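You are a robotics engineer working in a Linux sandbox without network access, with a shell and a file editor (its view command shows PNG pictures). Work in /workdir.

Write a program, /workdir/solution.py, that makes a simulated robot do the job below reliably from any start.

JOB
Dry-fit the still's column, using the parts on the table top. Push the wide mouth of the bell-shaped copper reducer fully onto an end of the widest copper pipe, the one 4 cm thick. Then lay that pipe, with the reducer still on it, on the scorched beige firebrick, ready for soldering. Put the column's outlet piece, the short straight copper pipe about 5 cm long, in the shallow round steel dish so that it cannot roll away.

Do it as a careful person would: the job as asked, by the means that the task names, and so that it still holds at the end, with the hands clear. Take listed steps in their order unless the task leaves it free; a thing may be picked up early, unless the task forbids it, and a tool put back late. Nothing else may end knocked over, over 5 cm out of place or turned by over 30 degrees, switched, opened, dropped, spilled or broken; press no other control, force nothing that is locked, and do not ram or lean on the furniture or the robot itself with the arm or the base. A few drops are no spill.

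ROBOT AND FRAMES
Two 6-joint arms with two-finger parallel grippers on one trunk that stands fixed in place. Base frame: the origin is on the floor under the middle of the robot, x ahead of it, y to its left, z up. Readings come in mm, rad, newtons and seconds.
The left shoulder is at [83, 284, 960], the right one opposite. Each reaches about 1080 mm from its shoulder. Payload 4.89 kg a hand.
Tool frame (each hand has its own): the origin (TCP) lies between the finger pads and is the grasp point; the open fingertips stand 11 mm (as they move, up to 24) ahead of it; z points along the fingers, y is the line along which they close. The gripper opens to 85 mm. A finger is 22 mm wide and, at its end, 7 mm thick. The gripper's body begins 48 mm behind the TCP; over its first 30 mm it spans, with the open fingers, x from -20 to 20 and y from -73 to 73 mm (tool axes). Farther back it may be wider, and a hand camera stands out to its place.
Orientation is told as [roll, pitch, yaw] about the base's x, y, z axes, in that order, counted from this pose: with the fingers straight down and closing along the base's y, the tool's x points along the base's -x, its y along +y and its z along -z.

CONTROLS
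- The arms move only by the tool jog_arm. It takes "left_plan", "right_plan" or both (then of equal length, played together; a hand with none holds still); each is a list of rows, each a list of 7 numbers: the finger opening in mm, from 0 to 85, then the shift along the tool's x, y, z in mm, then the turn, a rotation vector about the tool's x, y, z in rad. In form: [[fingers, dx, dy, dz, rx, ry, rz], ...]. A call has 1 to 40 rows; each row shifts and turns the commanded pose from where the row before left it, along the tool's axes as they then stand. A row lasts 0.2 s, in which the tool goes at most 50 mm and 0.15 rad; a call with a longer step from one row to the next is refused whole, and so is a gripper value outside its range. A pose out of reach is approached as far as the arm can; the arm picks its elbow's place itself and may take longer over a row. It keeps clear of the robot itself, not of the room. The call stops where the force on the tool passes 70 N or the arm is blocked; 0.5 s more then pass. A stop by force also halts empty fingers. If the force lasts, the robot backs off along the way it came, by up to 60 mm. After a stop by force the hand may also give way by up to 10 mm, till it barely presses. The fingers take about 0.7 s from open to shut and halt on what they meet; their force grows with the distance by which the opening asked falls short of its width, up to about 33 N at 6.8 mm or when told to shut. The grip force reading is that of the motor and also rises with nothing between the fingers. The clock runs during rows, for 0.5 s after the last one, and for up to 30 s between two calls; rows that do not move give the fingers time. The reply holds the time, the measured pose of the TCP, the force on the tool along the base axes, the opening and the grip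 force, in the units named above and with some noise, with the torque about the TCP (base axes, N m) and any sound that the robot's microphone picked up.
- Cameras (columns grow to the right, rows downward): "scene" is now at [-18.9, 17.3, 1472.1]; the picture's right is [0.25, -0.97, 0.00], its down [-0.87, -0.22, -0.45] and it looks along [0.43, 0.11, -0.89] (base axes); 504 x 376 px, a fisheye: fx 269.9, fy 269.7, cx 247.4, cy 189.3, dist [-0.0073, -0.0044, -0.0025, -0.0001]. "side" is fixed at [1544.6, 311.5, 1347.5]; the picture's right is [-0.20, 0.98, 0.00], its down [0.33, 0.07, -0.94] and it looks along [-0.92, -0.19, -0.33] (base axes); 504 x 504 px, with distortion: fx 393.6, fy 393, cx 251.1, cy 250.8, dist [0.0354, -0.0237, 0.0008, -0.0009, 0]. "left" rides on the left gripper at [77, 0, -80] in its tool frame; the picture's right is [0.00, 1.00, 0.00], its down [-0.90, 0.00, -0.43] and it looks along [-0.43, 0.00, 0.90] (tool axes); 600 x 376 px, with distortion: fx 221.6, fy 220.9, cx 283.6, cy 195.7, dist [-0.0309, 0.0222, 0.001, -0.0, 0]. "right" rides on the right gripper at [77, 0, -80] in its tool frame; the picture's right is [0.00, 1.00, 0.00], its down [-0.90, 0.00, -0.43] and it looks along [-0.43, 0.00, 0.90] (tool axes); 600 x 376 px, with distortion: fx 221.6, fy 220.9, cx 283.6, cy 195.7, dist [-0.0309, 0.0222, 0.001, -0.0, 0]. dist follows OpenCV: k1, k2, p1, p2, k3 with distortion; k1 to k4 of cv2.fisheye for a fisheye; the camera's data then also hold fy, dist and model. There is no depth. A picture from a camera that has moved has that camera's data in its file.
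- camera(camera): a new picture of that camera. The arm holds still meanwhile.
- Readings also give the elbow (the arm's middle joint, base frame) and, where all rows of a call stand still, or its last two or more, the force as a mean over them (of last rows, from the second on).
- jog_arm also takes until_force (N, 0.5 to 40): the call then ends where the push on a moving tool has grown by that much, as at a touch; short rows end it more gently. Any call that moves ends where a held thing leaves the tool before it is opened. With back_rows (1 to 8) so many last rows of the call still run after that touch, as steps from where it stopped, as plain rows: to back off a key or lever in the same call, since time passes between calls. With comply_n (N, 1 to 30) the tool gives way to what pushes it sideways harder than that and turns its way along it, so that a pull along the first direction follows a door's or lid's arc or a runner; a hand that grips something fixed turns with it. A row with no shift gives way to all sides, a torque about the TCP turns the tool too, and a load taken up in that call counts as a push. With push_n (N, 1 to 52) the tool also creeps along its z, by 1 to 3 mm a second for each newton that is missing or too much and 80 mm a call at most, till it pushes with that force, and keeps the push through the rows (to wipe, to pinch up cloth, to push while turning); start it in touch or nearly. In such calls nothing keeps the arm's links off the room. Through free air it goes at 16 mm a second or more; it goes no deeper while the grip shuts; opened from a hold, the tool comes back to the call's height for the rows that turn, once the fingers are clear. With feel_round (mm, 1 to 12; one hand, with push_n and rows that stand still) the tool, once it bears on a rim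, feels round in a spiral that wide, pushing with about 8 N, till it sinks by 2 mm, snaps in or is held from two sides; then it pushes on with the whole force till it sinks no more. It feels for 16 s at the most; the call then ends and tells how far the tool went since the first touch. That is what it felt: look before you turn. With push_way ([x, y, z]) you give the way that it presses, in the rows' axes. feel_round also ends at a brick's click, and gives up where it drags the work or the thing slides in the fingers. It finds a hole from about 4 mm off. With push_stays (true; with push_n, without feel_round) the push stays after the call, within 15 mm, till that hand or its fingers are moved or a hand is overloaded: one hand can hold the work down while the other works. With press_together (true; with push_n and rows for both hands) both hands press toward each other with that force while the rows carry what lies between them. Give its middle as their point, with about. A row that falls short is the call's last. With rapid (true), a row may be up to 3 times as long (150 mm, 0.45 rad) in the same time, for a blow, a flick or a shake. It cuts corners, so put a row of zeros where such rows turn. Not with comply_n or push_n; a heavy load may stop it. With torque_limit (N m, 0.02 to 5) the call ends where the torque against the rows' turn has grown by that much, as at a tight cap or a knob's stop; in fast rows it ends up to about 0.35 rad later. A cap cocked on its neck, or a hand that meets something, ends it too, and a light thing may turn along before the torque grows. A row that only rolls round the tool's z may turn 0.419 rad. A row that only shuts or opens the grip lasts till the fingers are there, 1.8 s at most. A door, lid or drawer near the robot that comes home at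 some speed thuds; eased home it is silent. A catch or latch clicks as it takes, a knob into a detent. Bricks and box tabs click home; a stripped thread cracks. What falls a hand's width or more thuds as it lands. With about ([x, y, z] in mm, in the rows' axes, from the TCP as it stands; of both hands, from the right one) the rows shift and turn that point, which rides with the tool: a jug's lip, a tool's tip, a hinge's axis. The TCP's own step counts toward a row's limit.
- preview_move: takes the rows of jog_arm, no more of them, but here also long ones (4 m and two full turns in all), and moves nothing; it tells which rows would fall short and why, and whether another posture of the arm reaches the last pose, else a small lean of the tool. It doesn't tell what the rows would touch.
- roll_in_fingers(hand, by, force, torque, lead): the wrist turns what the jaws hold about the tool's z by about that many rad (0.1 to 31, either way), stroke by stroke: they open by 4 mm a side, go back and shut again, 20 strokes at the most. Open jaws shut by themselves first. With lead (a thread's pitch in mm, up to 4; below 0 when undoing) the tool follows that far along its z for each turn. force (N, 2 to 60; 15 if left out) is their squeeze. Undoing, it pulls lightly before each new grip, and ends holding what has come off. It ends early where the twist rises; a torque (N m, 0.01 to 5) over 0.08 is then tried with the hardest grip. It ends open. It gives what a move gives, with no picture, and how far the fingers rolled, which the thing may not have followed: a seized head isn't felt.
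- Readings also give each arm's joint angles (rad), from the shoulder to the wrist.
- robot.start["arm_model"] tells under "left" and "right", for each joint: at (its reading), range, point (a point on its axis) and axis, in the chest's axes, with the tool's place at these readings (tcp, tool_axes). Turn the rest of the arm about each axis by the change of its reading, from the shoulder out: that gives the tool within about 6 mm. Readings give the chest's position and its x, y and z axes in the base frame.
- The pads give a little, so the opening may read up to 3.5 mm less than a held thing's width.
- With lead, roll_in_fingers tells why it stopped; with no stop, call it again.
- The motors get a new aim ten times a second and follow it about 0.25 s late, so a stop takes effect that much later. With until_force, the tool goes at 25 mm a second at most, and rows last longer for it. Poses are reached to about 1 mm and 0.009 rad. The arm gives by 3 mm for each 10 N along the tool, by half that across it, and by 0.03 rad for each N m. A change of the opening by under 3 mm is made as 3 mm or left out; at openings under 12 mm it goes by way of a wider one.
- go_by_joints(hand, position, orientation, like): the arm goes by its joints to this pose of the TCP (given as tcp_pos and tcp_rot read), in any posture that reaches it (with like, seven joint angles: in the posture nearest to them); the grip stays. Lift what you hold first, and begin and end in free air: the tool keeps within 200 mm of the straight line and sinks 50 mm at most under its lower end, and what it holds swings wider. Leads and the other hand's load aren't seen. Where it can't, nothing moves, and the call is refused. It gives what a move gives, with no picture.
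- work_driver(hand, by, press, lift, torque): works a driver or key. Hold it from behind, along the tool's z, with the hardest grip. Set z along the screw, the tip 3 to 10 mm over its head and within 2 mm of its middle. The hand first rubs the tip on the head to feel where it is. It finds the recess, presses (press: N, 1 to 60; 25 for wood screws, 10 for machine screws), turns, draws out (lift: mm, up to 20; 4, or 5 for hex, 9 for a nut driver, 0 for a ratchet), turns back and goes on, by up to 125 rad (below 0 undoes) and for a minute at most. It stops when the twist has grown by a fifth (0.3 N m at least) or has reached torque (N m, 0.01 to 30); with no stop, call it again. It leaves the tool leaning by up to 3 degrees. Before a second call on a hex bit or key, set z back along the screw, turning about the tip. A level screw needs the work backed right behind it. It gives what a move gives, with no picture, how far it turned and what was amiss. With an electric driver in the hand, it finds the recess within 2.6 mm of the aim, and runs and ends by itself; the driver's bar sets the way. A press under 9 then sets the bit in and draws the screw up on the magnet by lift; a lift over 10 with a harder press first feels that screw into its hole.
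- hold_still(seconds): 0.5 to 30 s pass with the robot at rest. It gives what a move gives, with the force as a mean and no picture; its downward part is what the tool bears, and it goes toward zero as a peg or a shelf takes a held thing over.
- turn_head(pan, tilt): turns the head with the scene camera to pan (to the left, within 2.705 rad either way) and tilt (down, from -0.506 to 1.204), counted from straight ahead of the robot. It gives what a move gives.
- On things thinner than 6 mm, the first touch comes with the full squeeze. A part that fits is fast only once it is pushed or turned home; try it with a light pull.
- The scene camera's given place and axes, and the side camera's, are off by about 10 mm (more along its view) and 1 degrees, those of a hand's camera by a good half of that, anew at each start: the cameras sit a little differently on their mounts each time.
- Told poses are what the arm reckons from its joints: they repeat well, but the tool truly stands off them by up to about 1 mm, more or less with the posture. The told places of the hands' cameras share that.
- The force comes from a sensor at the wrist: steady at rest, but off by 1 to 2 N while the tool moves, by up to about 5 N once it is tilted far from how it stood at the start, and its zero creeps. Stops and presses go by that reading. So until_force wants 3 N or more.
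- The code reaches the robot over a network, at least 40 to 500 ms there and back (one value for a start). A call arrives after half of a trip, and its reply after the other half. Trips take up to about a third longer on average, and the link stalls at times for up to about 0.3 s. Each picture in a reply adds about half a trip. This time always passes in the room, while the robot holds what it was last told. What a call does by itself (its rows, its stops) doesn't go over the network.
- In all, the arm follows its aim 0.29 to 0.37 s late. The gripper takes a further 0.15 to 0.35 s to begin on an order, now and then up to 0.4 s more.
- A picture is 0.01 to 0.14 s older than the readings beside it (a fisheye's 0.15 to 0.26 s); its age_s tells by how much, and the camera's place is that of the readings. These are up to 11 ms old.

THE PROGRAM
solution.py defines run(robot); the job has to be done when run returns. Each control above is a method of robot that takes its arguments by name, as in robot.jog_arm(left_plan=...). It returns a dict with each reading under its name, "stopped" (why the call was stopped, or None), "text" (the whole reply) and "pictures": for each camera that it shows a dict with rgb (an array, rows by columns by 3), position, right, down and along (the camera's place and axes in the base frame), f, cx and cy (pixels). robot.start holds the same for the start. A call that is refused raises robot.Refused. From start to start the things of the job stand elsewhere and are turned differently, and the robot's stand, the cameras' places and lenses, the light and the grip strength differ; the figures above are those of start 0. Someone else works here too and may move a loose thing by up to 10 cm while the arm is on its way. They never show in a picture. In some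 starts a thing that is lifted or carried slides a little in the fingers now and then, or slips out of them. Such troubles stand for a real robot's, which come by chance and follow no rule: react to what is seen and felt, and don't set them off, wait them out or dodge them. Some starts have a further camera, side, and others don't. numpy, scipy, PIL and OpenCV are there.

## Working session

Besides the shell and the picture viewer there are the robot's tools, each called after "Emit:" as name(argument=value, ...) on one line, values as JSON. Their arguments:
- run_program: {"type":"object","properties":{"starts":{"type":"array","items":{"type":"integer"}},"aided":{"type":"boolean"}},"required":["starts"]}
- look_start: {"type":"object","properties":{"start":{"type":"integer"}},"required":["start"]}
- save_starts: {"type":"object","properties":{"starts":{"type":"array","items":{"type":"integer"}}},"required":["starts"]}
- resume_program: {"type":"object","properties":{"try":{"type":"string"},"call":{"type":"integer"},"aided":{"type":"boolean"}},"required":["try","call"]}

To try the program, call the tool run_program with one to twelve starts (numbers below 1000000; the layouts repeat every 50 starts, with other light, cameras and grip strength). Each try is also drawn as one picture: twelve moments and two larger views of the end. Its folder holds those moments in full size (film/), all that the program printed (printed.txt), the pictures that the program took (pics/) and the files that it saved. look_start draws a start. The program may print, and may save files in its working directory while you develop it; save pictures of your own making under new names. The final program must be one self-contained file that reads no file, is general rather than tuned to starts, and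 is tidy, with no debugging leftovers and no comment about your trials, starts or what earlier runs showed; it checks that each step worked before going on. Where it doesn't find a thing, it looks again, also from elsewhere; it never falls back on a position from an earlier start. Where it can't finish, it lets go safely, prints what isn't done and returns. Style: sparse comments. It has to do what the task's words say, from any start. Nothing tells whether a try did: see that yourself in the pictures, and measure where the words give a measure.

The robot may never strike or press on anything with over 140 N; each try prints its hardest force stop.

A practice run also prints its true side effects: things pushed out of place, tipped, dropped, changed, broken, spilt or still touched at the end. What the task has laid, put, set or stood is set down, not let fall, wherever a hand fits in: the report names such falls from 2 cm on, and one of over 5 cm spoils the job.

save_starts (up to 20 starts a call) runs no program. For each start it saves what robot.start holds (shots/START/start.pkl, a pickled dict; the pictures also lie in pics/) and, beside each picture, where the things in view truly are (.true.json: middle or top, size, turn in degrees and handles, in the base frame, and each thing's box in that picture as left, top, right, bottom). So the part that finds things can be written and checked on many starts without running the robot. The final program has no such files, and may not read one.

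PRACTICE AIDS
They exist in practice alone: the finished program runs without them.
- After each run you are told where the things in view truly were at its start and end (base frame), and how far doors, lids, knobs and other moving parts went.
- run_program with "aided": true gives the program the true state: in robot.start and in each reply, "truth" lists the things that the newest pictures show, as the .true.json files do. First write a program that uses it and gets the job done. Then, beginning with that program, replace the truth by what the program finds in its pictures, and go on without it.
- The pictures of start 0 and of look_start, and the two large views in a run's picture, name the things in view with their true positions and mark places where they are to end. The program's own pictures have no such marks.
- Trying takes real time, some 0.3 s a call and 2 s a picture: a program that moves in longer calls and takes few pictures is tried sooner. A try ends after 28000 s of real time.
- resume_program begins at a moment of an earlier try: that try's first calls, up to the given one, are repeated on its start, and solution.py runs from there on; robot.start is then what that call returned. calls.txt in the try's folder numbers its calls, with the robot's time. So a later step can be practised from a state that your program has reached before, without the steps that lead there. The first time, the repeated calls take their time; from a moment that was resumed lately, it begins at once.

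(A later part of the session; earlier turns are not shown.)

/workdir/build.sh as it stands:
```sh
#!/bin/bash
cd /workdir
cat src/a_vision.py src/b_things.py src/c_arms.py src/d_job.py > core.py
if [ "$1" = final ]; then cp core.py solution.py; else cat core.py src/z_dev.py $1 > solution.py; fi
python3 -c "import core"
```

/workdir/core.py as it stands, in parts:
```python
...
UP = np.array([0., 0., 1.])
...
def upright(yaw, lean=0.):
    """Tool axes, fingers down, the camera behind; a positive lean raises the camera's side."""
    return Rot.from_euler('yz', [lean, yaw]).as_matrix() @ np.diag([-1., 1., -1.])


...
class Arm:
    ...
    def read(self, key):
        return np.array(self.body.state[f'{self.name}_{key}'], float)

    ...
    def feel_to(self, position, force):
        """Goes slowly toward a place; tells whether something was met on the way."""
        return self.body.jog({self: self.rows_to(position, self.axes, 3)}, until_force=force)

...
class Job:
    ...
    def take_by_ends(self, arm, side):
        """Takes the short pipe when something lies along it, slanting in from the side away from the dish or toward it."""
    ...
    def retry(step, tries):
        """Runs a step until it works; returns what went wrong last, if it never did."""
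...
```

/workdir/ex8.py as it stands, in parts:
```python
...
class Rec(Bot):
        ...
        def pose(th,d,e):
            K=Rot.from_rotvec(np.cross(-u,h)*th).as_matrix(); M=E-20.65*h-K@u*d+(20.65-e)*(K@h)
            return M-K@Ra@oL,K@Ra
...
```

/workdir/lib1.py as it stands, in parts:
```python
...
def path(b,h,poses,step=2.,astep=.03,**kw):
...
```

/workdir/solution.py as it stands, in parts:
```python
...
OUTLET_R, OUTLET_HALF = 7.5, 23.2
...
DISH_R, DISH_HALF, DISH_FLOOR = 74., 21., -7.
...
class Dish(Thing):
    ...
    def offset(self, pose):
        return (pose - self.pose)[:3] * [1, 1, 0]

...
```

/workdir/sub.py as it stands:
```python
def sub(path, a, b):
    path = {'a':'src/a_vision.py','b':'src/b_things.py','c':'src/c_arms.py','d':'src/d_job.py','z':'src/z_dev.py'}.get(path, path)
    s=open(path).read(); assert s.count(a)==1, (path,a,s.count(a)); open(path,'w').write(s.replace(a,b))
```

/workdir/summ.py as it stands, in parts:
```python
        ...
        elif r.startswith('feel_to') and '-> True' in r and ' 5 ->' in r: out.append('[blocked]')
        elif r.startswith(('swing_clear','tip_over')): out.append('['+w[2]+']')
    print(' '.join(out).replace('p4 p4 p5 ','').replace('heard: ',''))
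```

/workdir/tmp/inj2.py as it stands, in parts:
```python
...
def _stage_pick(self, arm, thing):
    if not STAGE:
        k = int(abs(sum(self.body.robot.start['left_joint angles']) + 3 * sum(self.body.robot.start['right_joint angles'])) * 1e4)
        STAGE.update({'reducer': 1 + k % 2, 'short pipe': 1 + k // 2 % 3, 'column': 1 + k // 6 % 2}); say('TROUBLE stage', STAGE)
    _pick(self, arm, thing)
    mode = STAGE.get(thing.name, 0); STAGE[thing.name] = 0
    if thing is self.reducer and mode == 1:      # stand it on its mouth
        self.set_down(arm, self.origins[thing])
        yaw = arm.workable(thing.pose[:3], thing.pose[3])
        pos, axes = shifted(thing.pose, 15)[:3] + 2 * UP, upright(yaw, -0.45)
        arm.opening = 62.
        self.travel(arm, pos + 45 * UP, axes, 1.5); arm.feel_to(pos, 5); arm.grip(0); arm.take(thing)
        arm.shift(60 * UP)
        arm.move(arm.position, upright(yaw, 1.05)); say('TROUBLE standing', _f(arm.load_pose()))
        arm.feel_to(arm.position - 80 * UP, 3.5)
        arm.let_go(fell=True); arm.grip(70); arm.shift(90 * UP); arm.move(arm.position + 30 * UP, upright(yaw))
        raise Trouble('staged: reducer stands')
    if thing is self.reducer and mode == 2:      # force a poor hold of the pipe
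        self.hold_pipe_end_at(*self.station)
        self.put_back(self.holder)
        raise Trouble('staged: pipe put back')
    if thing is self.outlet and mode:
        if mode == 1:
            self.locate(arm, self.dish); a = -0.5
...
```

Emit:
run_program(starts=[2,23,20])

```text
start 2: the program ran to its end; ended at 469 s after 282 calls; force stops 0; side effects: none; picture: runs/022_start2/film.png
truly, at the start (base frame, mm): wide copper pipe middle [703.0, -13.0, 911.0], turned -94.0 degrees; firebrick top [600.0, -380.0, 922.0], turned 90.0 degrees; short copper pipe middle [864.0, 230.0, 898.0], turned -5.0 degrees; steel parts dish middle [573.0, 447.0, 912.0], turned 98.0 degrees; first bend of the large copper sheet middle [728.0, -150.0, 890.0], turned to -0.0 degrees (shut 0.0, open 45.0); firebrick middle [600.0, -380.0, 906.0], turned 90.0 degrees; medium copper pipe middle [626.0, 242.0, 901.0], turned -23.0 degrees; second bend of the large copper sheet middle [728.0, -93.0, 890.0], turned to -0.0 degrees (shut 0.0, open 45.0); third bend of the large copper sheet middle [728.0, -36.0, 890.0], turned to 0.0 degrees (shut 0.0, open 45.0); 29 cm thin copper pipe middle [688.0, 204.0, 898.0], turned -22.0 degrees; fourth bend of the large copper sheet middle [728.0, 21.0, 890.0], turned to -0.0 degrees (shut 0.0, open 45.0); seventh bend of the large copper sheet middle [728.0, 247.0, 890.0], turned to 0.0 degrees (shut 0.0, open 45.0); eighth bend of the large copper sheet middle [728.0, 304.0, 890.0], turned to -0.0 degrees (shut 0.0, open 45.0); large copper sheet middle [728.0, 191.0, 890.0], turned 90.0 degrees; ninth bend of the large copper sheet middle [728.0, 361.0, 890.0], turned to -0.0 degrees (shut 0.0, open 45.0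); copper reducer coupling middle [774.0, 64.0, 911.0], turned -109.0 degrees
truly, at the end (base frame, mm): wide copper pipe middle [598.0, -378.0, 942.0], turned 0.0 degrees; firebrick top [597.0, -380.0, 922.0], turned 90.0 degrees; short copper pipe middle [572.0, 447.0, 913.0], turned 152.0 degrees; steel parts dish middle [571.0, 448.0, 912.0], turned 97.0 degrees; firebrick middle [597.0, -380.0, 906.0], turned 90.0 degrees; copper reducer coupling middle [599.0, -218.0, 942.0], turned 0.0 degrees; copper tee middle [727.0, 463.0, 909.0], turned -40.0 degrees; tenth bend of the large copper sheet middle [728.0, 418.0, 890.0], turned to -0.0 degrees (shut 0.0, open 45.0); eleventh bend of the large copper sheet middle [728.0, 474.0, 890.0], turned to 0.0 degrees (shut 0.0, open 45.0); copper tee middle [752.0, 442.0, 902.0], turned -35.0 degrees; medium copper pipe middle [626.0, 242.0, 901.0], turned -23.0 degrees; ninth bend of the large copper sheet middle [728.0, 361.0, 890.0], turned to -0.0 degrees (shut 0.0, open 45.0); twelfth bend of the large copper sheet middle [728.0, 531.0, 890.0], turned to -0.0 degrees (shut 0.0, open 45.0); eighth bend of the large copper sheet middle [728.0, 304.0, 890.0], turned to -0.0 degrees (shut 0.0, open 45.0); flat copper ring middle [558.0, 676.0, 890.0], turned 90.0 degrees; seventh bend of the large copper sheet middle [728.0, 247.0, 890.0], turned to 0.0 degrees (shut 0.0, open 45.0)
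truly, parts that move: first bend of the large copper sheet turns from 0 (shut) to 45 (open) degrees: -0 at the start, -0 to -0 on the way, -0 at the end; second bend of the large copper sheet turns from 0 (shut) to 45 (open) degrees: -0 at the start, -0 to -0 on the way, -0 at the end; third bend of the large copper sheet turns from 0 (shut) to 45 (open) degrees: 0 at the start, 0 to 0 on the way, 0 at the end; fourth bend of the large copper sheet turns from 0 (shut) to 45 (open) degrees: -0 at the start, -0 to -0 on the way, 0 at the end; seventh bend of the large copper sheet turns from 0 (shut) to 45 (open) degrees: 0 at the start, 0 to 0 on the way, 0 at the end; eighth bend of the large copper sheet turns from 0 (shut) to 45 (open) degrees: -0 at the start, -0 to -0 on the way, -0 at the end; ninth bend of the large copper sheet turns from 0 (shut) to 45 (open) degrees: -0 at the start, -0 to -0 on the way, -0 at the end; sixth bend of the large copper sheet turns from 0 (shut) to 45 (open) degrees: 0 at the start, 0 to 0 on the way, 0 at the end
TROUBLE 148.3 join the left hand fell 29 mm short
TROUBLE 407.6 stow_outlet staged: outlet 1
Done.

start 23: the program ran to its end; ended at 641 s after 328 calls; force stops 0; side effects: none; picture: runs/022_start23/film.png
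truly, at the start (base frame, mm): wide copper pipe middle [703.0, 37.0, 911.0], turned -94.0 degrees; firebrick top [600.0, -330.0, 922.0], turned 90.0 degrees; short copper pipe middle [864.0, 280.0, 898.0], turned -5.0 degrees; steel parts dish middle [569.0, 524.0, 912.0], turned 94.0 degrees; medium copper pipe middle [626.0, 292.0, 901.0], turned -23.0 degrees; 29 cm thin copper pipe middle [688.0, 254.0, 898.0], turned -22.0 degrees; eighth bend of the large copper sheet middle [728.0, 354.0, 890.0], turned to -0.0 degrees (shut 0.0, open 45.0); ninth bend of the large copper sheet middle [728.0, 411.0, 890.0], turned to -0.0 degrees (shut 0.0, open 45.0); seventh bend of the large copper sheet middle [728.0, 297.0, 890.0], turned to 0.0 degrees (shut 0.0, open 45.0); tenth bend of the large copper sheet middle [728.0, 468.0, 890.0], turned to -0.0 degrees (shut 0.0, open 45.0); copper tee middle [727.0, 513.0, 909.0], turned -40.0 degrees; copper tee middle [752.0, 492.0, 902.0], turned -35.0 degrees; large copper sheet middle [728.0, 241.0, 890.0], turned 90.0 degrees; eleventh bend of the large copper sheet middle [728.0, 524.0, 890.0], turned to -0.0 degrees (shut 0.0, open 45.0); sixth bend of the large copper sheet middle [728.0, 184.0, 890.0], turned to 0.0 degrees (shut 0.0, open 45.0); twelfth bend of the large copper sheet middle [728.0, 581.0, 890.0], turned to -0.0 degrees (shut 0.0, open 45.0)
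truly, at the end (base frame, mm): wide copper pipe middle [601.0, -329.0, 942.0], turned 180.0 degrees; firebrick top [599.0, -330.0, 922.0], turned 90.0 degrees; short copper pipe middle [567.0, 524.0, 912.0], turned -65.0 degrees; steel parts dish middle [567.0, 524.0, 912.0], turned 92.0 degrees; firebrick middle [599.0, -330.0, 906.0], turned 90.0 degrees; medium copper pipe middle [626.0, 292.0, 902.0], turned -23.0 degrees; ninth bend of the large copper sheet middle [728.0, 411.0, 890.0], turned to 0.0 degrees (shut 0.0, open 45.0); tenth bend of the large copper sheet middle [728.0, 467.0, 890.0], turned to -0.0 degrees (shut 0.0, open 45.0); copper tee middle [729.0, 511.0, 909.0], turned -39.0 degrees; eighth bend of the large copper sheet middle [728.0, 354.0, 890.0], turned to -0.0 degrees (shut 0.0, open 45.0); copper tee middle [753.0, 491.0, 902.0], turned -35.0 degrees; eleventh bend of the large copper sheet middle [728.0, 524.0, 890.0], turned to -0.0 degrees (shut 0.0, open 45.0); 29 cm thin copper pipe middle [688.0, 254.0, 899.0], turned -22.0 degrees; copper reducer coupling middle [601.0, -169.0, 942.0], turned 0.0 degrees; seventh bend of the large copper sheet middle [728.0, 297.0, 890.0], turned to 0.0 degrees (shut 0.0, open 45.0); twelfth bend of the large copper sheet middle [728.0, 581.0, 890.0], turned to 0.0 degrees (shut 0.0, open 45.0)
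truly, parts that move: eighth bend of the large copper sheet turns from 0 (shut) to 45 (open) degrees: -0 at the start, -0 to -0 on the way, -0 at the end; ninth bend of the large copper sheet turns from 0 (shut) to 45 (open) degrees: -0 at the start, -0 to -0 on the way, 0 at the end; seventh bend of the large copper sheet turns from 0 (shut) to 45 (open) degrees: 0 at the start, 0 to 0 on the way, 0 at the end; tenth bend of the large copper sheet turns from 0 (shut) to 45 (open) degrees: -0 at the start, -0 to -0 on the way, -0 at the end; eleventh bend of the large copper sheet turns from 0 (shut) to 45 (open) degrees: -0 at the start, -0 to -0 on the way, -0 at the end; sixth bend of the large copper sheet turns from 0 (shut) to 45 (open) degrees: 0 at the start, 0 to 0 on the way, 0 at the end; twelfth bend of the large copper sheet turns from 0 (shut) to 45 (open) degrees: -0 at the start, -0 to -0 on the way, 0 at the end; fifth bend of the large copper sheet turns from 0 (shut) to 45 (open) degrees: -0 at the start, -0 to -0 on the way, -0 at the end
TROUBLE 181.2 join staged: pipe put back
TROUBLE 521.7 stow_outlet staged: outlet 2
Done.

start 20: the program ran to its end; ended at 717 s after 380 calls; force stops 0; side effects: none; picture: runs/022_start20/film.png
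truly, at the start (base frame, mm): wide copper pipe middle [653.0, -13.0, 911.0], turned -94.0 degrees; firebrick top [550.0, -380.0, 922.0], turned 90.0 degrees; short copper pipe middle [814.0, 230.0, 898.0], turned -5.0 degrees; steel parts dish middle [535.0, 468.0, 912.0], turned -166.0 degrees; medium copper pipe middle [576.0, 242.0, 901.0], turned -23.0 degrees; 29 cm thin copper pipe middle [638.0, 204.0, 898.0], turned -22.0 degrees; seventh bend of the large copper sheet middle [678.0, 247.0, 890.0], turned to 0.0 degrees (shut 0.0, open 45.0); eighth bend of the large copper sheet middle [678.0, 304.0, 890.0], turned to -0.0 degrees (shut 0.0, open 45.0); second bend of the large copper sheet middle [678.0, -93.0, 890.0], turned to -0.0 degrees (shut 0.0, open 45.0); first bend of the large copper sheet middle [678.0, -150.0, 890.0], turned to -0.0 degrees (shut 0.0, open 45.0); large copper sheet middle [678.0, 191.0, 890.0], turned 90.0 degrees; third bend of the large copper sheet middle [678.0, -36.0, 890.0], turned to 0.0 degrees (shut 0.0, open 45.0); ninth bend of the large copper sheet middle [678.0, 361.0, 890.0], turned to -0.0 degrees (shut 0.0, open 45.0); sixth bend of the large copper sheet middle [678.0, 134.0, 890.0], turned to 0.0 degrees (shut 0.0, open 45.0); fourth bend of the large copper sheet middle [678.0, 21.0, 890.0], turned to -0.0 degrees (shut 0.0, open 45.0); firebrick middle [550.0, -380.0, 906.0], turned 90.0 degrees
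truly, at the end (base frame, mm): wide copper pipe middle [548.0, -376.0, 942.0], turned -180.0 degrees; firebrick top [548.0, -380.0, 922.0], turned 90.0 degrees; short copper pipe middle [532.0, 469.0, 913.0], turned -16.0 degrees; steel parts dish middle [535.0, 468.0, 912.0], turned -166.0 degrees; firebrick middle [548.0, -380.0, 906.0], turned 90.0 degrees; copper tee middle [677.0, 463.0, 909.0], turned -40.0 degrees; tenth bend of the large copper sheet middle [678.0, 418.0, 890.0], turned to -0.0 degrees (shut 0.0, open 45.0); copper tee middle [702.0, 442.0, 902.0], turned -35.0 degrees; eleventh bend of the large copper sheet middle [678.0, 474.0, 890.0], turned to -0.0 degrees (shut 0.0, open 45.0); ninth bend of the large copper sheet middle [678.0, 361.0, 890.0], turned to -0.0 degrees (shut 0.0, open 45.0); copper reducer coupling middle [548.0, -216.0, 942.0], turned 0.0 degrees; twelfth bend of the large copper sheet middle [678.0, 531.0, 890.0], turned to -0.0 degrees (shut 0.0, open 45.0); medium copper pipe middle [576.0, 242.0, 901.0], turned -23.0 degrees; eighth bend of the large copper sheet middle [678.0, 304.0, 890.0], turned to -0.0 degrees (shut 0.0, open 45.0); right-angle copper elbow middle [769.0, 469.0, 900.0], turned 28.0 degrees; shallow copper elbow middle [768.0, 383.0, 900.0], turned -158.0 degrees
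truly, parts that move: seventh bend of the large copper sheet turns from 0 (shut) to 45 (open) degrees: 0 at the start, 0 to 0 on the way, 0 at the end; eighth bend of the large copper sheet turns from 0 (shut) to 45 (open) degrees: -0 at the start, -0 to -0 on the way, -0 at the end; second bend of the large copper sheet turns from 0 (shut) to 45 (open) degrees: -0 at the start, -0 to -0 on the way, -0 at the end; first bend of the large copper sheet turns from 0 (shut) to 45 (open) degrees: -0 at the start, -0 to -0 on the way, -0 at the end; third bend of the large copper sheet turns from 0 (shut) to 45 (open) degrees: 0 at the start, 0 to 0 on the way, 0 at the end; ninth bend of the large copper sheet turns from 0 (shut) to 45 (open) degrees: -0 at the start, -0 to -0 on the way, -0 at the end; sixth bend of the large copper sheet turns from 0 (shut) to 45 (open) degrees: 0 at the start, 0 to 0 on the way, 0 at the end; fourth bend of the large copper sheet turns from 0 (shut) to 45 (open) degrees: -0 at the start, -0 to -0 on the way, -0 at the end
TROUBLE 103.2 lift the wide pipe slipped out of the fingers
TROUBLE 206.4 feel_to stopped in row 23 (left hand): the arm was blocked (forearm on something outside); the com
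TROUBLE 224.2 find_pipe_end the end of the held pipe was not found
TROUBLE 487.0 stow_outlet staged: outlet 3
Done.
```

```bash
cd /workdir && sed -i "s/('swing_clear','tip_over')/('swing_clear','tip_over','take_by_ends')/" summ.py && python3 summ.py 022 | cut -c1-2500; grep -v "  shot" runs/022_start20/log.txt | cut -c1-190 | awk '$1>190 && $1<260'; grep -v "  shot" runs/022_start2/log.txt | cut -c1-190 | awk '$1>135 && $1<175'
```

```text
== runs/022_start2 ["table 889.5 mounts ['[83.42, -2.48, -84.36]', '[79.84, -0.82, -75.13]']"]
Swide :0.40@702,-12 Sreduc:0.34@773,63/0.17@581,-3 Sshort:0.18@853,227/0.14@816,379 Sfireb:0.69@600,-381/0.30@1010,-612 Sdish:0.49@570,447/0.17@982,-562 [38.7 TROUBLE stage {'reducer': 1, 'short pipe': 1, 'column': 1}] wide :0.47 st0.20 wide :0.16 Swide :0.45@780,-19/0.21@726,28 wide :0.46 st0.48 st0.48 lift:T gf28.7 reduc:0.50 st0.45 st0.43 lift:T gf28.7 [148.3 TROUBLE in join the left hand fell 29 mm short] reduc:0.50 st0.44 st0.41 lift:T gf28.3 p8 hook:T p10 p16 p23 p23 [216.4 snap] p23 push:T fireb:0.38 Spipe :0.43@676,-379/0.17@688,-380 pipe :0.45 [swing_clear] pipe :0.44 st0.44 st0.39 lift:T gf28.8 fireb:0.35 pipe :0.39 fireb:0.27 short:0.29 st0.33 st0.39 lift:T gf29.3 dish:0.39 [407.6 TROUBLE in stow_outlet staged: outlet 1] Sshort:0.26@630,412/0.12@860,438 short:0.32 [take_by_ends] dish:0.45 short:0.30
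== runs/022_start20 ["table 889.5 mounts ['[81.54, -1.09, -83.23]', '[73.68, 0.01, -76.15]']"]
Swide :0.41@653,-13 Sreduc:0.41@723,63/0.17@691,75 Sshort:0.32@813,229/0.15@770,379 Sfireb:0.67@549,-380/0.30@963,-612 Sdish:0.47@533,467/0.21@936,-562 [44.7 TROUBLE stage {'reducer': 1, 'short pipe': 3, 'column': 2}] wide :0.46 st0.47 st0.48 [103.2 TROUBLE in lift the wide pipe slipped out of the fingers] Swide :0.42@656,28 wide :0.43 st0.42 st0.44 lift:T gf35.4 reduc:0.50 st0.46 st0.43 lift:T gf35.8 [200.4 TROUBLE standing [723.0, 68.0, 990.5, -177.9, -60.3]] [206.4 TROUBLE in feel_to stopped in row 23 (left hand): the arm was blocked ] [224.2 TROUBLE in find_pipe_end the end of the held pipe was not found] p8 hook:T p10 p16 p23 [266.1 snap] p23 push:T fireb:0.38 Spipe :0.40@626,-347/0.15@639,-358 pipe :0.43 [swing_clear] pipe :0.38 st0.46 st0.43 lift:T gf35.1 fireb:0.34 pipe :0.40 fireb:0.29 short:0.31 st0.29 st0.38 lift:F gf0.0 short:0.29 st0.29 st0.36 lift:T gf35.9 [487.0 TROUBLE in stow_outlet staged: outlet 3] Sshort:0.18@768,462/0.10@678,284 short:0.05 Sshort:0.14@680,327/0.07@814,440 short:0.12 Sshort:0.20@767,466/0.19@820,445 short:0.03 Sshort:0.07@663,397/0.07@677,322 short:0.13 Sshort:0.17@624,200/0.13@760,366 short:-0.02 Sshort:0.32@678,284/0.09@493,95 short:0.22 st0.36 [blocked] short:0.18 Sshort:0.20@678,283/0.05@688,415 st0.36 [blocked] short:0.13 Sshort:0.13@678,283/0.07@694,420 Sshort:0.14@766,382/0.12@678,284 short:0.10 Sshort:0.22@680,284/0.11@768,380 short:0.24 [take_by_ends] dish:0.43 short:0.31
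== runs/022_start23 ["table 891.0 mounts ['[73.04, -2.07, -70.19]', '[75.48, -7.86, -81.04]']"]
Swide :0.37@702,35 Sreduc:0.36@773,111/0.16@740,122 Sshort:0.22@861,278/0.16@871,488 Sfireb:0.68@600,-331/0.28@1012,-560 Sdish:0.41@568,522/0.18@986,-520 [45.7 TROUBLE stage {'reducer': 2, 'short pipe': 2, 'column': 1}] wide :0.46 st0.03 wide :0.11 Swide :0.26@671,-32 wide :0.44 st0.47 st0.49 lift:T gf27.4 reduc:0.48 st0.44 st0.42 lift:T gf27.1 [181.2 TROUBLE in join staged: pipe put back] wide :0.39 st0.47 st0.49 lift:T gf27.5 p8 hook:F p8 hook:T p10 p16 p23 p23 p23 p24 [299.3 snap] p26 push:T fireb:0.36 Spipe :0.46@679,-332/0.14@691,-376 pipe :0.46 [swing_clear] pipe :0.42 st0.44 st0.39 lift:T gf27.7 fireb:0.32 pipe :0.44 fireb:0.26 short:0.30 st0.30 st0.39 lift:T gf27.7 dish:0.39 [521.7 TROUBLE in stow_outlet staged: outlet 2] Sshort:0.33@545,566/0.11@816,426 short:0.32 st0.36 [blocked] short:0.32 st0.37 [blocked] short:0.31 [blocked] [take_by_ends] short:0.31 st0.34 st0.31 lift:T gf28.0 dish:0.36 short:0.30
 192.3   100 feel_to left [713.62, 68.88, 917.76] 5 -> False [713.8, 68.5, 917.9] F [0.9, 0.0, -0.2]
 200.4   100 TROUBLE standing [723.0, 68.0, 990.5, -177.9, -60.3]
 206.4   100 stop stopped in row 23 (left hand): the arm was blocked (forearm on somethi
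 206.4   100 TROUBLE in feel_to stopped in row 23 (left hand): the arm was blocked (forearm on something outside); the commanded pose is now the measured one
 207.7   101 see_load right -> True [13.6, -0.1, 1.4, 180.1, 14.9]
 207.7   101 see_load left -> True [14.3, -0.0, -0.1, 180.9, 5.3]
 221.5   101 see_load left -> True [14.3, -0.3, 4.3, 178.8, -3.5]
 224.2   101 see_load left -> True [13.9, -0.5, 5.2, 178.7, -2.0]
 224.2   102 TROUBLE in find_pipe_end the end of the held pipe was not found
 226.2   102 see_load right -> True [13.6, -0.1, 1.4, 180.1, 14.9]
 226.2   102 see_load left -> True [13.8, -0.5, 5.3, 178.6, -2.0]
 228.6   102 see_load left -> True [13.8, -0.5, 5.3, 178.3, -2.2]
 231.1   102 see_load left -> True [13.7, -0.2, 7.6, 180.1, -7.6]
 231.1   103 find_pipe_end -> ([652.28, -90.04, 967.32],[-0.0, 1.0, -0.01]) 
 233.5   103 see_load left -> True [13.3, -0.1, 8.1, 179.7, -7.2]
 233.5   104 find_pipe_end -> ([653.06, -92.75, 966.79],[0.01, 1.0, -0.01]) 
 233.5   104 line_up -> ([653.06, -92.75, 966.79],[0.01, 1.0, -0.01]) 
 236.1   104 rest left -> [0.5, -0.4, -0.9] 
 240.2   104 rest left -> [0.5, 0.9, -1.3] 
 242.4   104 press -> None 4 [640.3, -70.9, 972.9] F [0.1, 0.5, -0.6] T [-0.1, 0.01, -0.01]
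 246.9   104 press -> None 4 [649.4, -74.8, 973.6] F [-3.6, 3.7, 0.9] T [-0.13, -0.05, -0.06]
 252.3   104 press -> None 5 [650.7, -84.9, 973.4] F [2.8, 1.6, 0.0] T [-0.14, 0.01, 0.07]
 252.3   104 depth -> 12.02 
 255.2   104 press -> None 8 [651.0, -96.6, 973.3] F [2.6, 1.5, 0.2] T [-0.1, 0.01, 0.06]
 255.2   104 depth -> 23.71 
 255.2   104 hook_on [653.06, -92.75, 966.79] [0.01, 1.0, -0.01] 1 -> True 
 257.9   104 press -> None 10 [652.0, -100.9, 974.0] F [2.6, 9.3, -0.6] T [0.02, 0.1, 0.14]
 257.9   104 depth -> 28.01 
 136.6   101 set_down left [772.9, 64.1, 910.6, 160.8, 19.8] -> None 
 148.3   101 TROUBLE in join the left hand fell 29 mm short
 160.7   102 settle reducer 0.50 [773.9, 64.4, 910.5, 160.3, 19.8] [0.54, 0.54, 0.6, 0.46] red 0.13
 160.7   102 locate left reducer -> (.,.) [773.9, 64.4, 910.5, 160.3, 19.8]
 162.6   102 still_there reducer 0.44 [0.22, -0.3, -0.76]
 166.6   102 feel_to left [758.83, 69.74, 918.29] 5 -> False [758.5, 70.1, 918.7] F [1.1, 0.3, -0.9]
 166.6   102 still_there reducer 0.41 [0.11, -0.34, -0.66]
 168.0   102 rest left -> [1.0, 0.1, -0.8] 
 173.0   102 lift left reducer -> True gap 43.9 gf 28.3 F [-0.5, 0.3, -0.7] T [-0.02, -0.02, -0.03]
 173.0   102 pick left reducer -> None 
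 174.1   102 see_load right -> True [13.5, 0.1, 2.3, -179.8, 14.6]
 174.1   102 see_load left -> True [-18.4, 0.0, 5.0, 0.0, -8.0]
```

View /workdir/runs/022_start20/film.png

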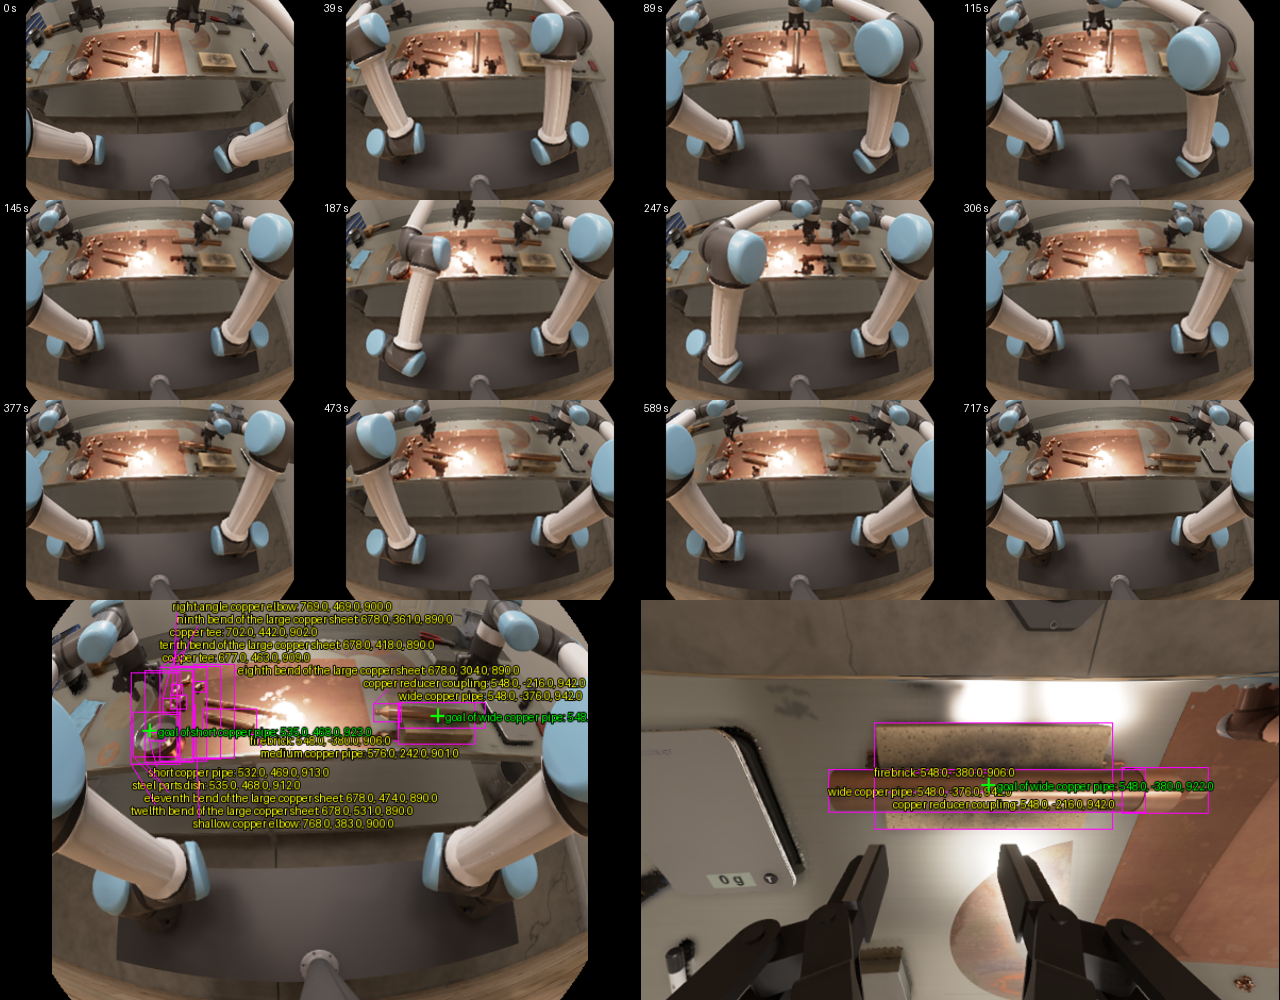

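```bash
cd /workdir
python3 - <<'E'
s=open('tmp/inj2.py').read()
s=s.replace("STAGE.update({'reducer': 1 + k % 2, 'short pipe': 1 + k // 2 % 3, 'column': 1 + k // 6 % 2})","STAGE.update({'reducer': 1})")
s=s.replace("upright(yaw, -0.45)","upright(yaw, -0.6)").replace("upright(yaw, 1.05)","upright(yaw, 0.85)")
s=s.replace("arm.feel_to(arm.position - 80 * UP, 3.5)\n","self.retry(lambda: arm.feel_to(arm.position - 80 * UP, 3.5), 1)\n")
open('tmp/inj3.py','w').write(s)
E
./build.sh tmp/inj3.py
```

```text
(no output)
```

Emit:
run_program(starts=[15])

```text
start 15: the program ran to its end; ended at 418 s after 254 calls; force stops 0; side effects: none; picture: runs/023_start15/film.png
truly, at the start (base frame, mm): wide copper pipe middle [653.0, 37.0, 911.0], turned -94.0 degrees; firebrick top [550.0, -330.0, 922.0], turned 90.0 degrees; short copper pipe middle [814.0, 280.0, 898.0], turned -5.0 degrees; steel parts dish middle [541.0, 525.0, 912.0], turned -93.0 degrees; medium copper pipe middle [576.0, 292.0, 901.0], turned -23.0 degrees; ninth bend of the large copper sheet middle [678.0, 411.0, 890.0], turned to -0.0 degrees (shut 0.0, open 45.0); eighth bend of the large copper sheet middle [678.0, 354.0, 890.0], turned to -0.0 degrees (shut 0.0, open 45.0); copper tee middle [677.0, 513.0, 909.0], turned -40.0 degrees; tenth bend of the large copper sheet middle [678.0, 468.0, 890.0], turned to -0.0 degrees (shut 0.0, open 45.0); copper tee middle [702.0, 492.0, 902.0], turned -35.0 degrees; 29 cm thin copper pipe middle [638.0, 254.0, 898.0], turned -22.0 degrees; seventh bend of the large copper sheet middle [678.0, 297.0, 890.0], turned to 0.0 degrees (shut 0.0, open 45.0); eleventh bend of the large copper sheet middle [678.0, 524.0, 890.0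], turned to -0.0 degrees (shut 0.0, open 45.0); first bend of the large copper sheet middle [678.0, -100.0, 890.0], turned to -0.0 degrees (shut 0.0, open 45.0); second bend of the large copper sheet middle [678.0, -43.0, 890.0], turned to -0.0 degrees (shut 0.0, open 45.0); shallow copper elbow middle [768.0, 433.0, 900.0], turned -158.0 degrees
truly, at the end (base frame, mm): wide copper pipe middle [550.0, -327.0, 942.0], turned 180.0 degrees; firebrick top [550.0, -330.0, 922.0], turned 90.0 degrees; short copper pipe middle [541.0, 523.0, 912.0], turned -4.0 degrees; steel parts dish middle [541.0, 525.0, 912.0], turned -93.0 degrees; firebrick middle [550.0, -330.0, 906.0], turned 90.0 degrees; medium copper pipe middle [576.0, 292.0, 901.0], turned -23.0 degrees; ninth bend of the large copper sheet middle [678.0, 411.0, 890.0], turned to -0.0 degrees (shut 0.0, open 45.0); tenth bend of the large copper sheet middle [678.0, 468.0, 890.0], turned to -0.0 degrees (shut 0.0, open 45.0); copper tee middle [679.0, 511.0, 909.0], turned -39.0 degrees; copper tee middle [702.0, 492.0, 902.0], turned -35.0 degrees; eighth bend of the large copper sheet middle [678.0, 354.0, 890.0], turned to -0.0 degrees (shut 0.0, open 45.0); eleventh bend of the large copper sheet middle [678.0, 524.0, 890.0], turned to 0.0 degrees (shut 0.0, open 45.0); seventh bend of the large copper sheet middle [678.0, 297.0, 890.0], turned to 0.0 degrees (shut 0.0, open 45.0); 29 cm thin copper pipe middle [638.0, 254.0, 898.0], turned -22.0 degrees; twelfth bend of the large copper sheet middle [678.0, 581.0, 890.0], turned to -0.0 degrees (shut 0.0, open 45.0); copper reducer coupling middle [550.0, -166.0, 942.0], turned 0.0 degrees
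truly, parts that move: ninth bend of the large copper sheet turns from 0 (shut) to 45 (open) degrees: -0 at the start, -0 to -0 on the way, -0 at the end; eighth bend of the large copper sheet turns from 0 (shut) to 45 (open) degrees: -0 at the start, -0 to -0 on the way, -0 at the end; tenth bend of the large copper sheet turns from 0 (shut) to 45 (open) degrees: -0 at the start, -0 to -0 on the way, -0 at the end; seventh bend of the large copper sheet turns from 0 (shut) to 45 (open) degrees: 0 at the start, 0 to 0 on the way, 0 at the end; eleventh bend of the large copper sheet turns from 0 (shut) to 45 (open) degrees: -0 at the start, -0 to -0 on the way, 0 at the end; first bend of the large copper sheet turns from 0 (shut) to 45 (open) degrees: -0 at the start, -0 to -0 on the way, -0 at the end; second bend of the large copper sheet turns from 0 (shut) to 45 (open) degrees: -0 at the start, -0 to -0 on the way, -0 at the end; fifth bend of the large copper sheet turns from 0 (shut) to 45 (open) degrees: -0 at the start, -0 to -0 on the way, -0 at the end
TROUBLE 189.2 join staged: reducer stands
Done.
```

```bash
cd /workdir && grep -v "  shot" runs/023_start15/log.txt | cut -c1-190 | awk '$1>170 && $1<290'
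```

```text
 177.6    54 TROUBLE standing [722.6, 115.4, 989.6, 175.2, -60.7]
 182.7    54 stop stopped in row 22 (left hand): the force on the tool changed by as muc
 182.7    54 feel_to left [713.2, 117.1, 897.3] 3.50 -> True [714.6, 116.4, 917.6] F [0.5, -0.5, -2.6]
 189.2    54 TROUBLE in join staged: reducer stands
 202.7    63 search -> ((0.30,[708.5, 120.4, 924.4, -9.9, -90.8]),(0.18,[666.2, -100.2, 947.7, 91.1, -0.9])) reducer
 215.3    63 settle reducer 0.36 [708.4, 120.2, 922.1, -15.3, -90.1] [0.41, 0.43, 0.32, 0.42] red 0.13
 215.3    63 locate left reducer -> (.,.) [708.4, 120.2, 922.1, -15.3, -90.1]
 217.5    63 still_there reducer 0.30 [0.44, -0.3, 1.29]
 221.6    63 feel_to left [708.42, 120.25, 916.15] 5 -> False [708.0, 119.7, 915.5] F [0.5, 0.2, -1.4]
 221.6    63 still_there reducer 0.31 [0.77, 0.14, 1.31]
 222.9    63 rest left -> [0.2, 0.3, -1.5] 
 228.1    63 lift left reducer -> True gap 45.2 gf 43.1 F [0.3, -0.4, -2.9] T [0.02, -0.09, 0.05]
 228.1    63 pick left reducer -> None 
 233.7    63 stop stopped in row 12 (left hand): the force on the tool changed by as muc
 233.7    63 feel_to left [708.7, 119.5, 903.3] 3.50 -> True [709.0, 119.9, 922.3] F [-0.8, -0.2, 2.5]
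 236.8    63 tip_over -> None 
 247.1    72 search -> ((0.36,[739.0, 106.1, 912.9, 167.1, 0.3]),(0.19,[922.9, -139.4, 947.7, 100.0, 24.4])) reducer
 260.4    72 settle reducer 0.45 [739.3, 105.9, 912.8, 166.4, -1.2] [0.49, 0.5, 0.41, 0.58] red 0.13
 260.4    72 locate left reducer -> (.,.) [739.3, 105.9, 912.8, 166.4, -1.2]
 263.6    73 still_there reducer 0.41 [-0.14, -0.03, 0.1]
 267.8    73 feel_to left [722.74, 109.85, 914.42] 5 -> False [723.6, 109.7, 914.2] F [0.4, -0.1, -0.6]
 267.8    73 still_there reducer 0.38 [0.17, 0.13, -0.01]
 269.2    73 rest left -> [0.4, -0.3, -0.4] 
 274.4    73 lift left reducer -> True gap 44.8 gf 43.1 F [0.9, 0.1, -1.8] T [-0.03, 0.13, -0.01]
 274.4    73 pick left reducer -> None 
 275.3    73 see_load right -> True [14.4, 0.0, 1.5, -179.9, 15.3]
 275.3    73 see_load left -> True [-15.2, 0.0, 3.8, -0.1, -8.9]
 279.9    73 see_load left -> True [-15.7, -0.0, 3.7, 0.0, -8.2]
 282.1    73 see_load left -> True [-15.7, -0.0, 3.9, -0.1, -8.4]
 282.1    74 find_pipe_end -> ([656.47, -56.35, 966.16],[0.01, 1.0, -0.01]) 
 284.1    74 see_load left -> True [-16.1, -0.1, 4.2, 0.1, -8.7]
 284.1    75 find_pipe_end -> ([656.26, -56.3, 966.08],[-0.0, 1.0, -0.01]) 
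 284.1    75 line_up -> ([656.26, -56.3, 966.08],[-0.0, 1.0, -0.01]) 
 286.1    75 rest left -> [0.0, -0.4, -1.5] 
 289.8    75 rest left -> [0.5, -0.3, -0.9] 
```

```bash
cd /workdir && python3 - <<'E'
import sys; sys.path.insert(0,'/workdir')
from sub import sub
sub('b', "        return np.linalg.norm(self.offset(pose)) < 55 and pose[2] - self.pose[2] < DISH_FLOOR + OUTLET_R + 8",
         "        return np.linalg.norm(self.offset(pose)) < 55 and abs(pose[2] - self.pose[2] - DISH_FLOOR - OUTLET_R) < 8")
E
./build.sh final && awk 'length>120 {print FILENAME": "FNR": "length}' src/[abcd]_*.py; python3 -m pyflakes solution.py 2>&1 | head; python3 - <<'E'
import re,ast
s=open('/workdir/solution.py').read(); t=ast.parse(s)
names=[n.name for n in ast.walk(t) if isinstance(n,(ast.FunctionDef,ast.ClassDef))]+[x.id for n in t.body if isinstance(n,ast.Assign) for tg in n.targets for x in ast.walk(tg) if isinstance(x,ast.Name)]
names+=[x.attr for x in ast.walk(t) if isinstance(x,ast.Attribute) and isinstance(x.ctx,ast.Store)]
for n in sorted(set(names)):
    c=len(re.findall(r'\b'+n+r'\b',s))
    if c<3: print(n,c,end='; ')
print(); print(len(s.split('\n')))
E
grep -n "unladen\|top\b" solution.py; awk 'length>120' solution.py
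```

```text
src/b_things.py: 158: 134
src/b_things.py: 172: 129
src/c_arms.py: 185: 125
src/c_arms.py: 200: 127
src/d_job.py: 233: 123
src/d_job.py: 325: 123
src/d_job.py: 420: 125
python3.13: No module named pyflakes
Body 2; Brick 2; Column 2; Dish 2; HIGH 2; HOOK 2; Job 2; LOW 2; Outlet 2; PIPE_LEAN 2; PIPE_STRETCH 2; RANDOM 2; REACH 2; REDUCER_LEAN 2; WRIST 2; coppery 2; distance_to_axis 2; easing 2; edge_field 2; fit_reducer 2; gripper_hulls 2; guesses 2; has_lost_load 2; hook_on 2; leaned_in 2; line_up 2; push_home 2; stow_outlet 2; survey 2; swing_clear 2; take_by_ends 2; take_pipe 2; take_reducer 2; tip_over 2; told_mount 2; true_mount 2; undistort 2; unladen 2; workable 2; wrap 2; 
1292
558:            stop = self.call('jog_arm', **arguments, **options)['stopped']
559:            if stop and 'until_force' in options and 'as much as was asked' in stop:
561:            if stop:
562:                raise Trouble(stop)
575:        self.load = self.hold = self.unladen = None
690:    def has_lost_load(self, stop):
691:        return self.load is not None and (self.gap < 4 or ('left the tool' in stop and f'{self.name} hand' in stop))
755:        self.top = min(arm.position[2] for arm in self.body.arms)
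756:        self.table = self.top - CRUISE
782:        shots = self.sweep([480, 660], self.top)
785:        self.table = table_height(self.room_views(shots), 600, self.top - 100)
786:        drop = min(self.table + OVERVIEW - self.top, 0)
788:            self.table = self.top - CRUISE
1011:        arm.unladen, twist = arm.rest(), arm.read('ft_torque')
    held = Turned(2, [(-OUTLET_HALF, OUTLET_R, OUTLET_HALF, OUTLET_R, 1)], [(OUTLET_HALF * way, OUTLET_R, way, 1) for way in (-1, 1)])
        return seed + offsets[np.argmax(match(views, self.fine, seed + offsets) + match(views, self.shading, seed + offsets, 0))]
        return View(rgb, lens, position + axes @ self.mount[0], axes @ self.mount[1], [position + h @ axes.T for h in hulls])
        poses = self.hold * [1, 0, 1, 1, 1] + grid(lengthwise, [0], np.arange(-10, 15, 1.5), [0], np.arange(-0.36, 0.37, 0.04))
        """Takes the short pipe when something lies along it, slanting in from the side away from the dish or toward it."""
        self.carry(self.holder, np.array([x, y - way * PIPE_HALF, self.table + CLEARANCE + PIPE_R, way * np.pi / 2, 0]), 4)
        shift, turn = (wrench - (wrench @ out) * out for wrench in (0.4 * force.clip(-5, 5), 0.05 * bending.clip(-0.7, 0.7)))
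```

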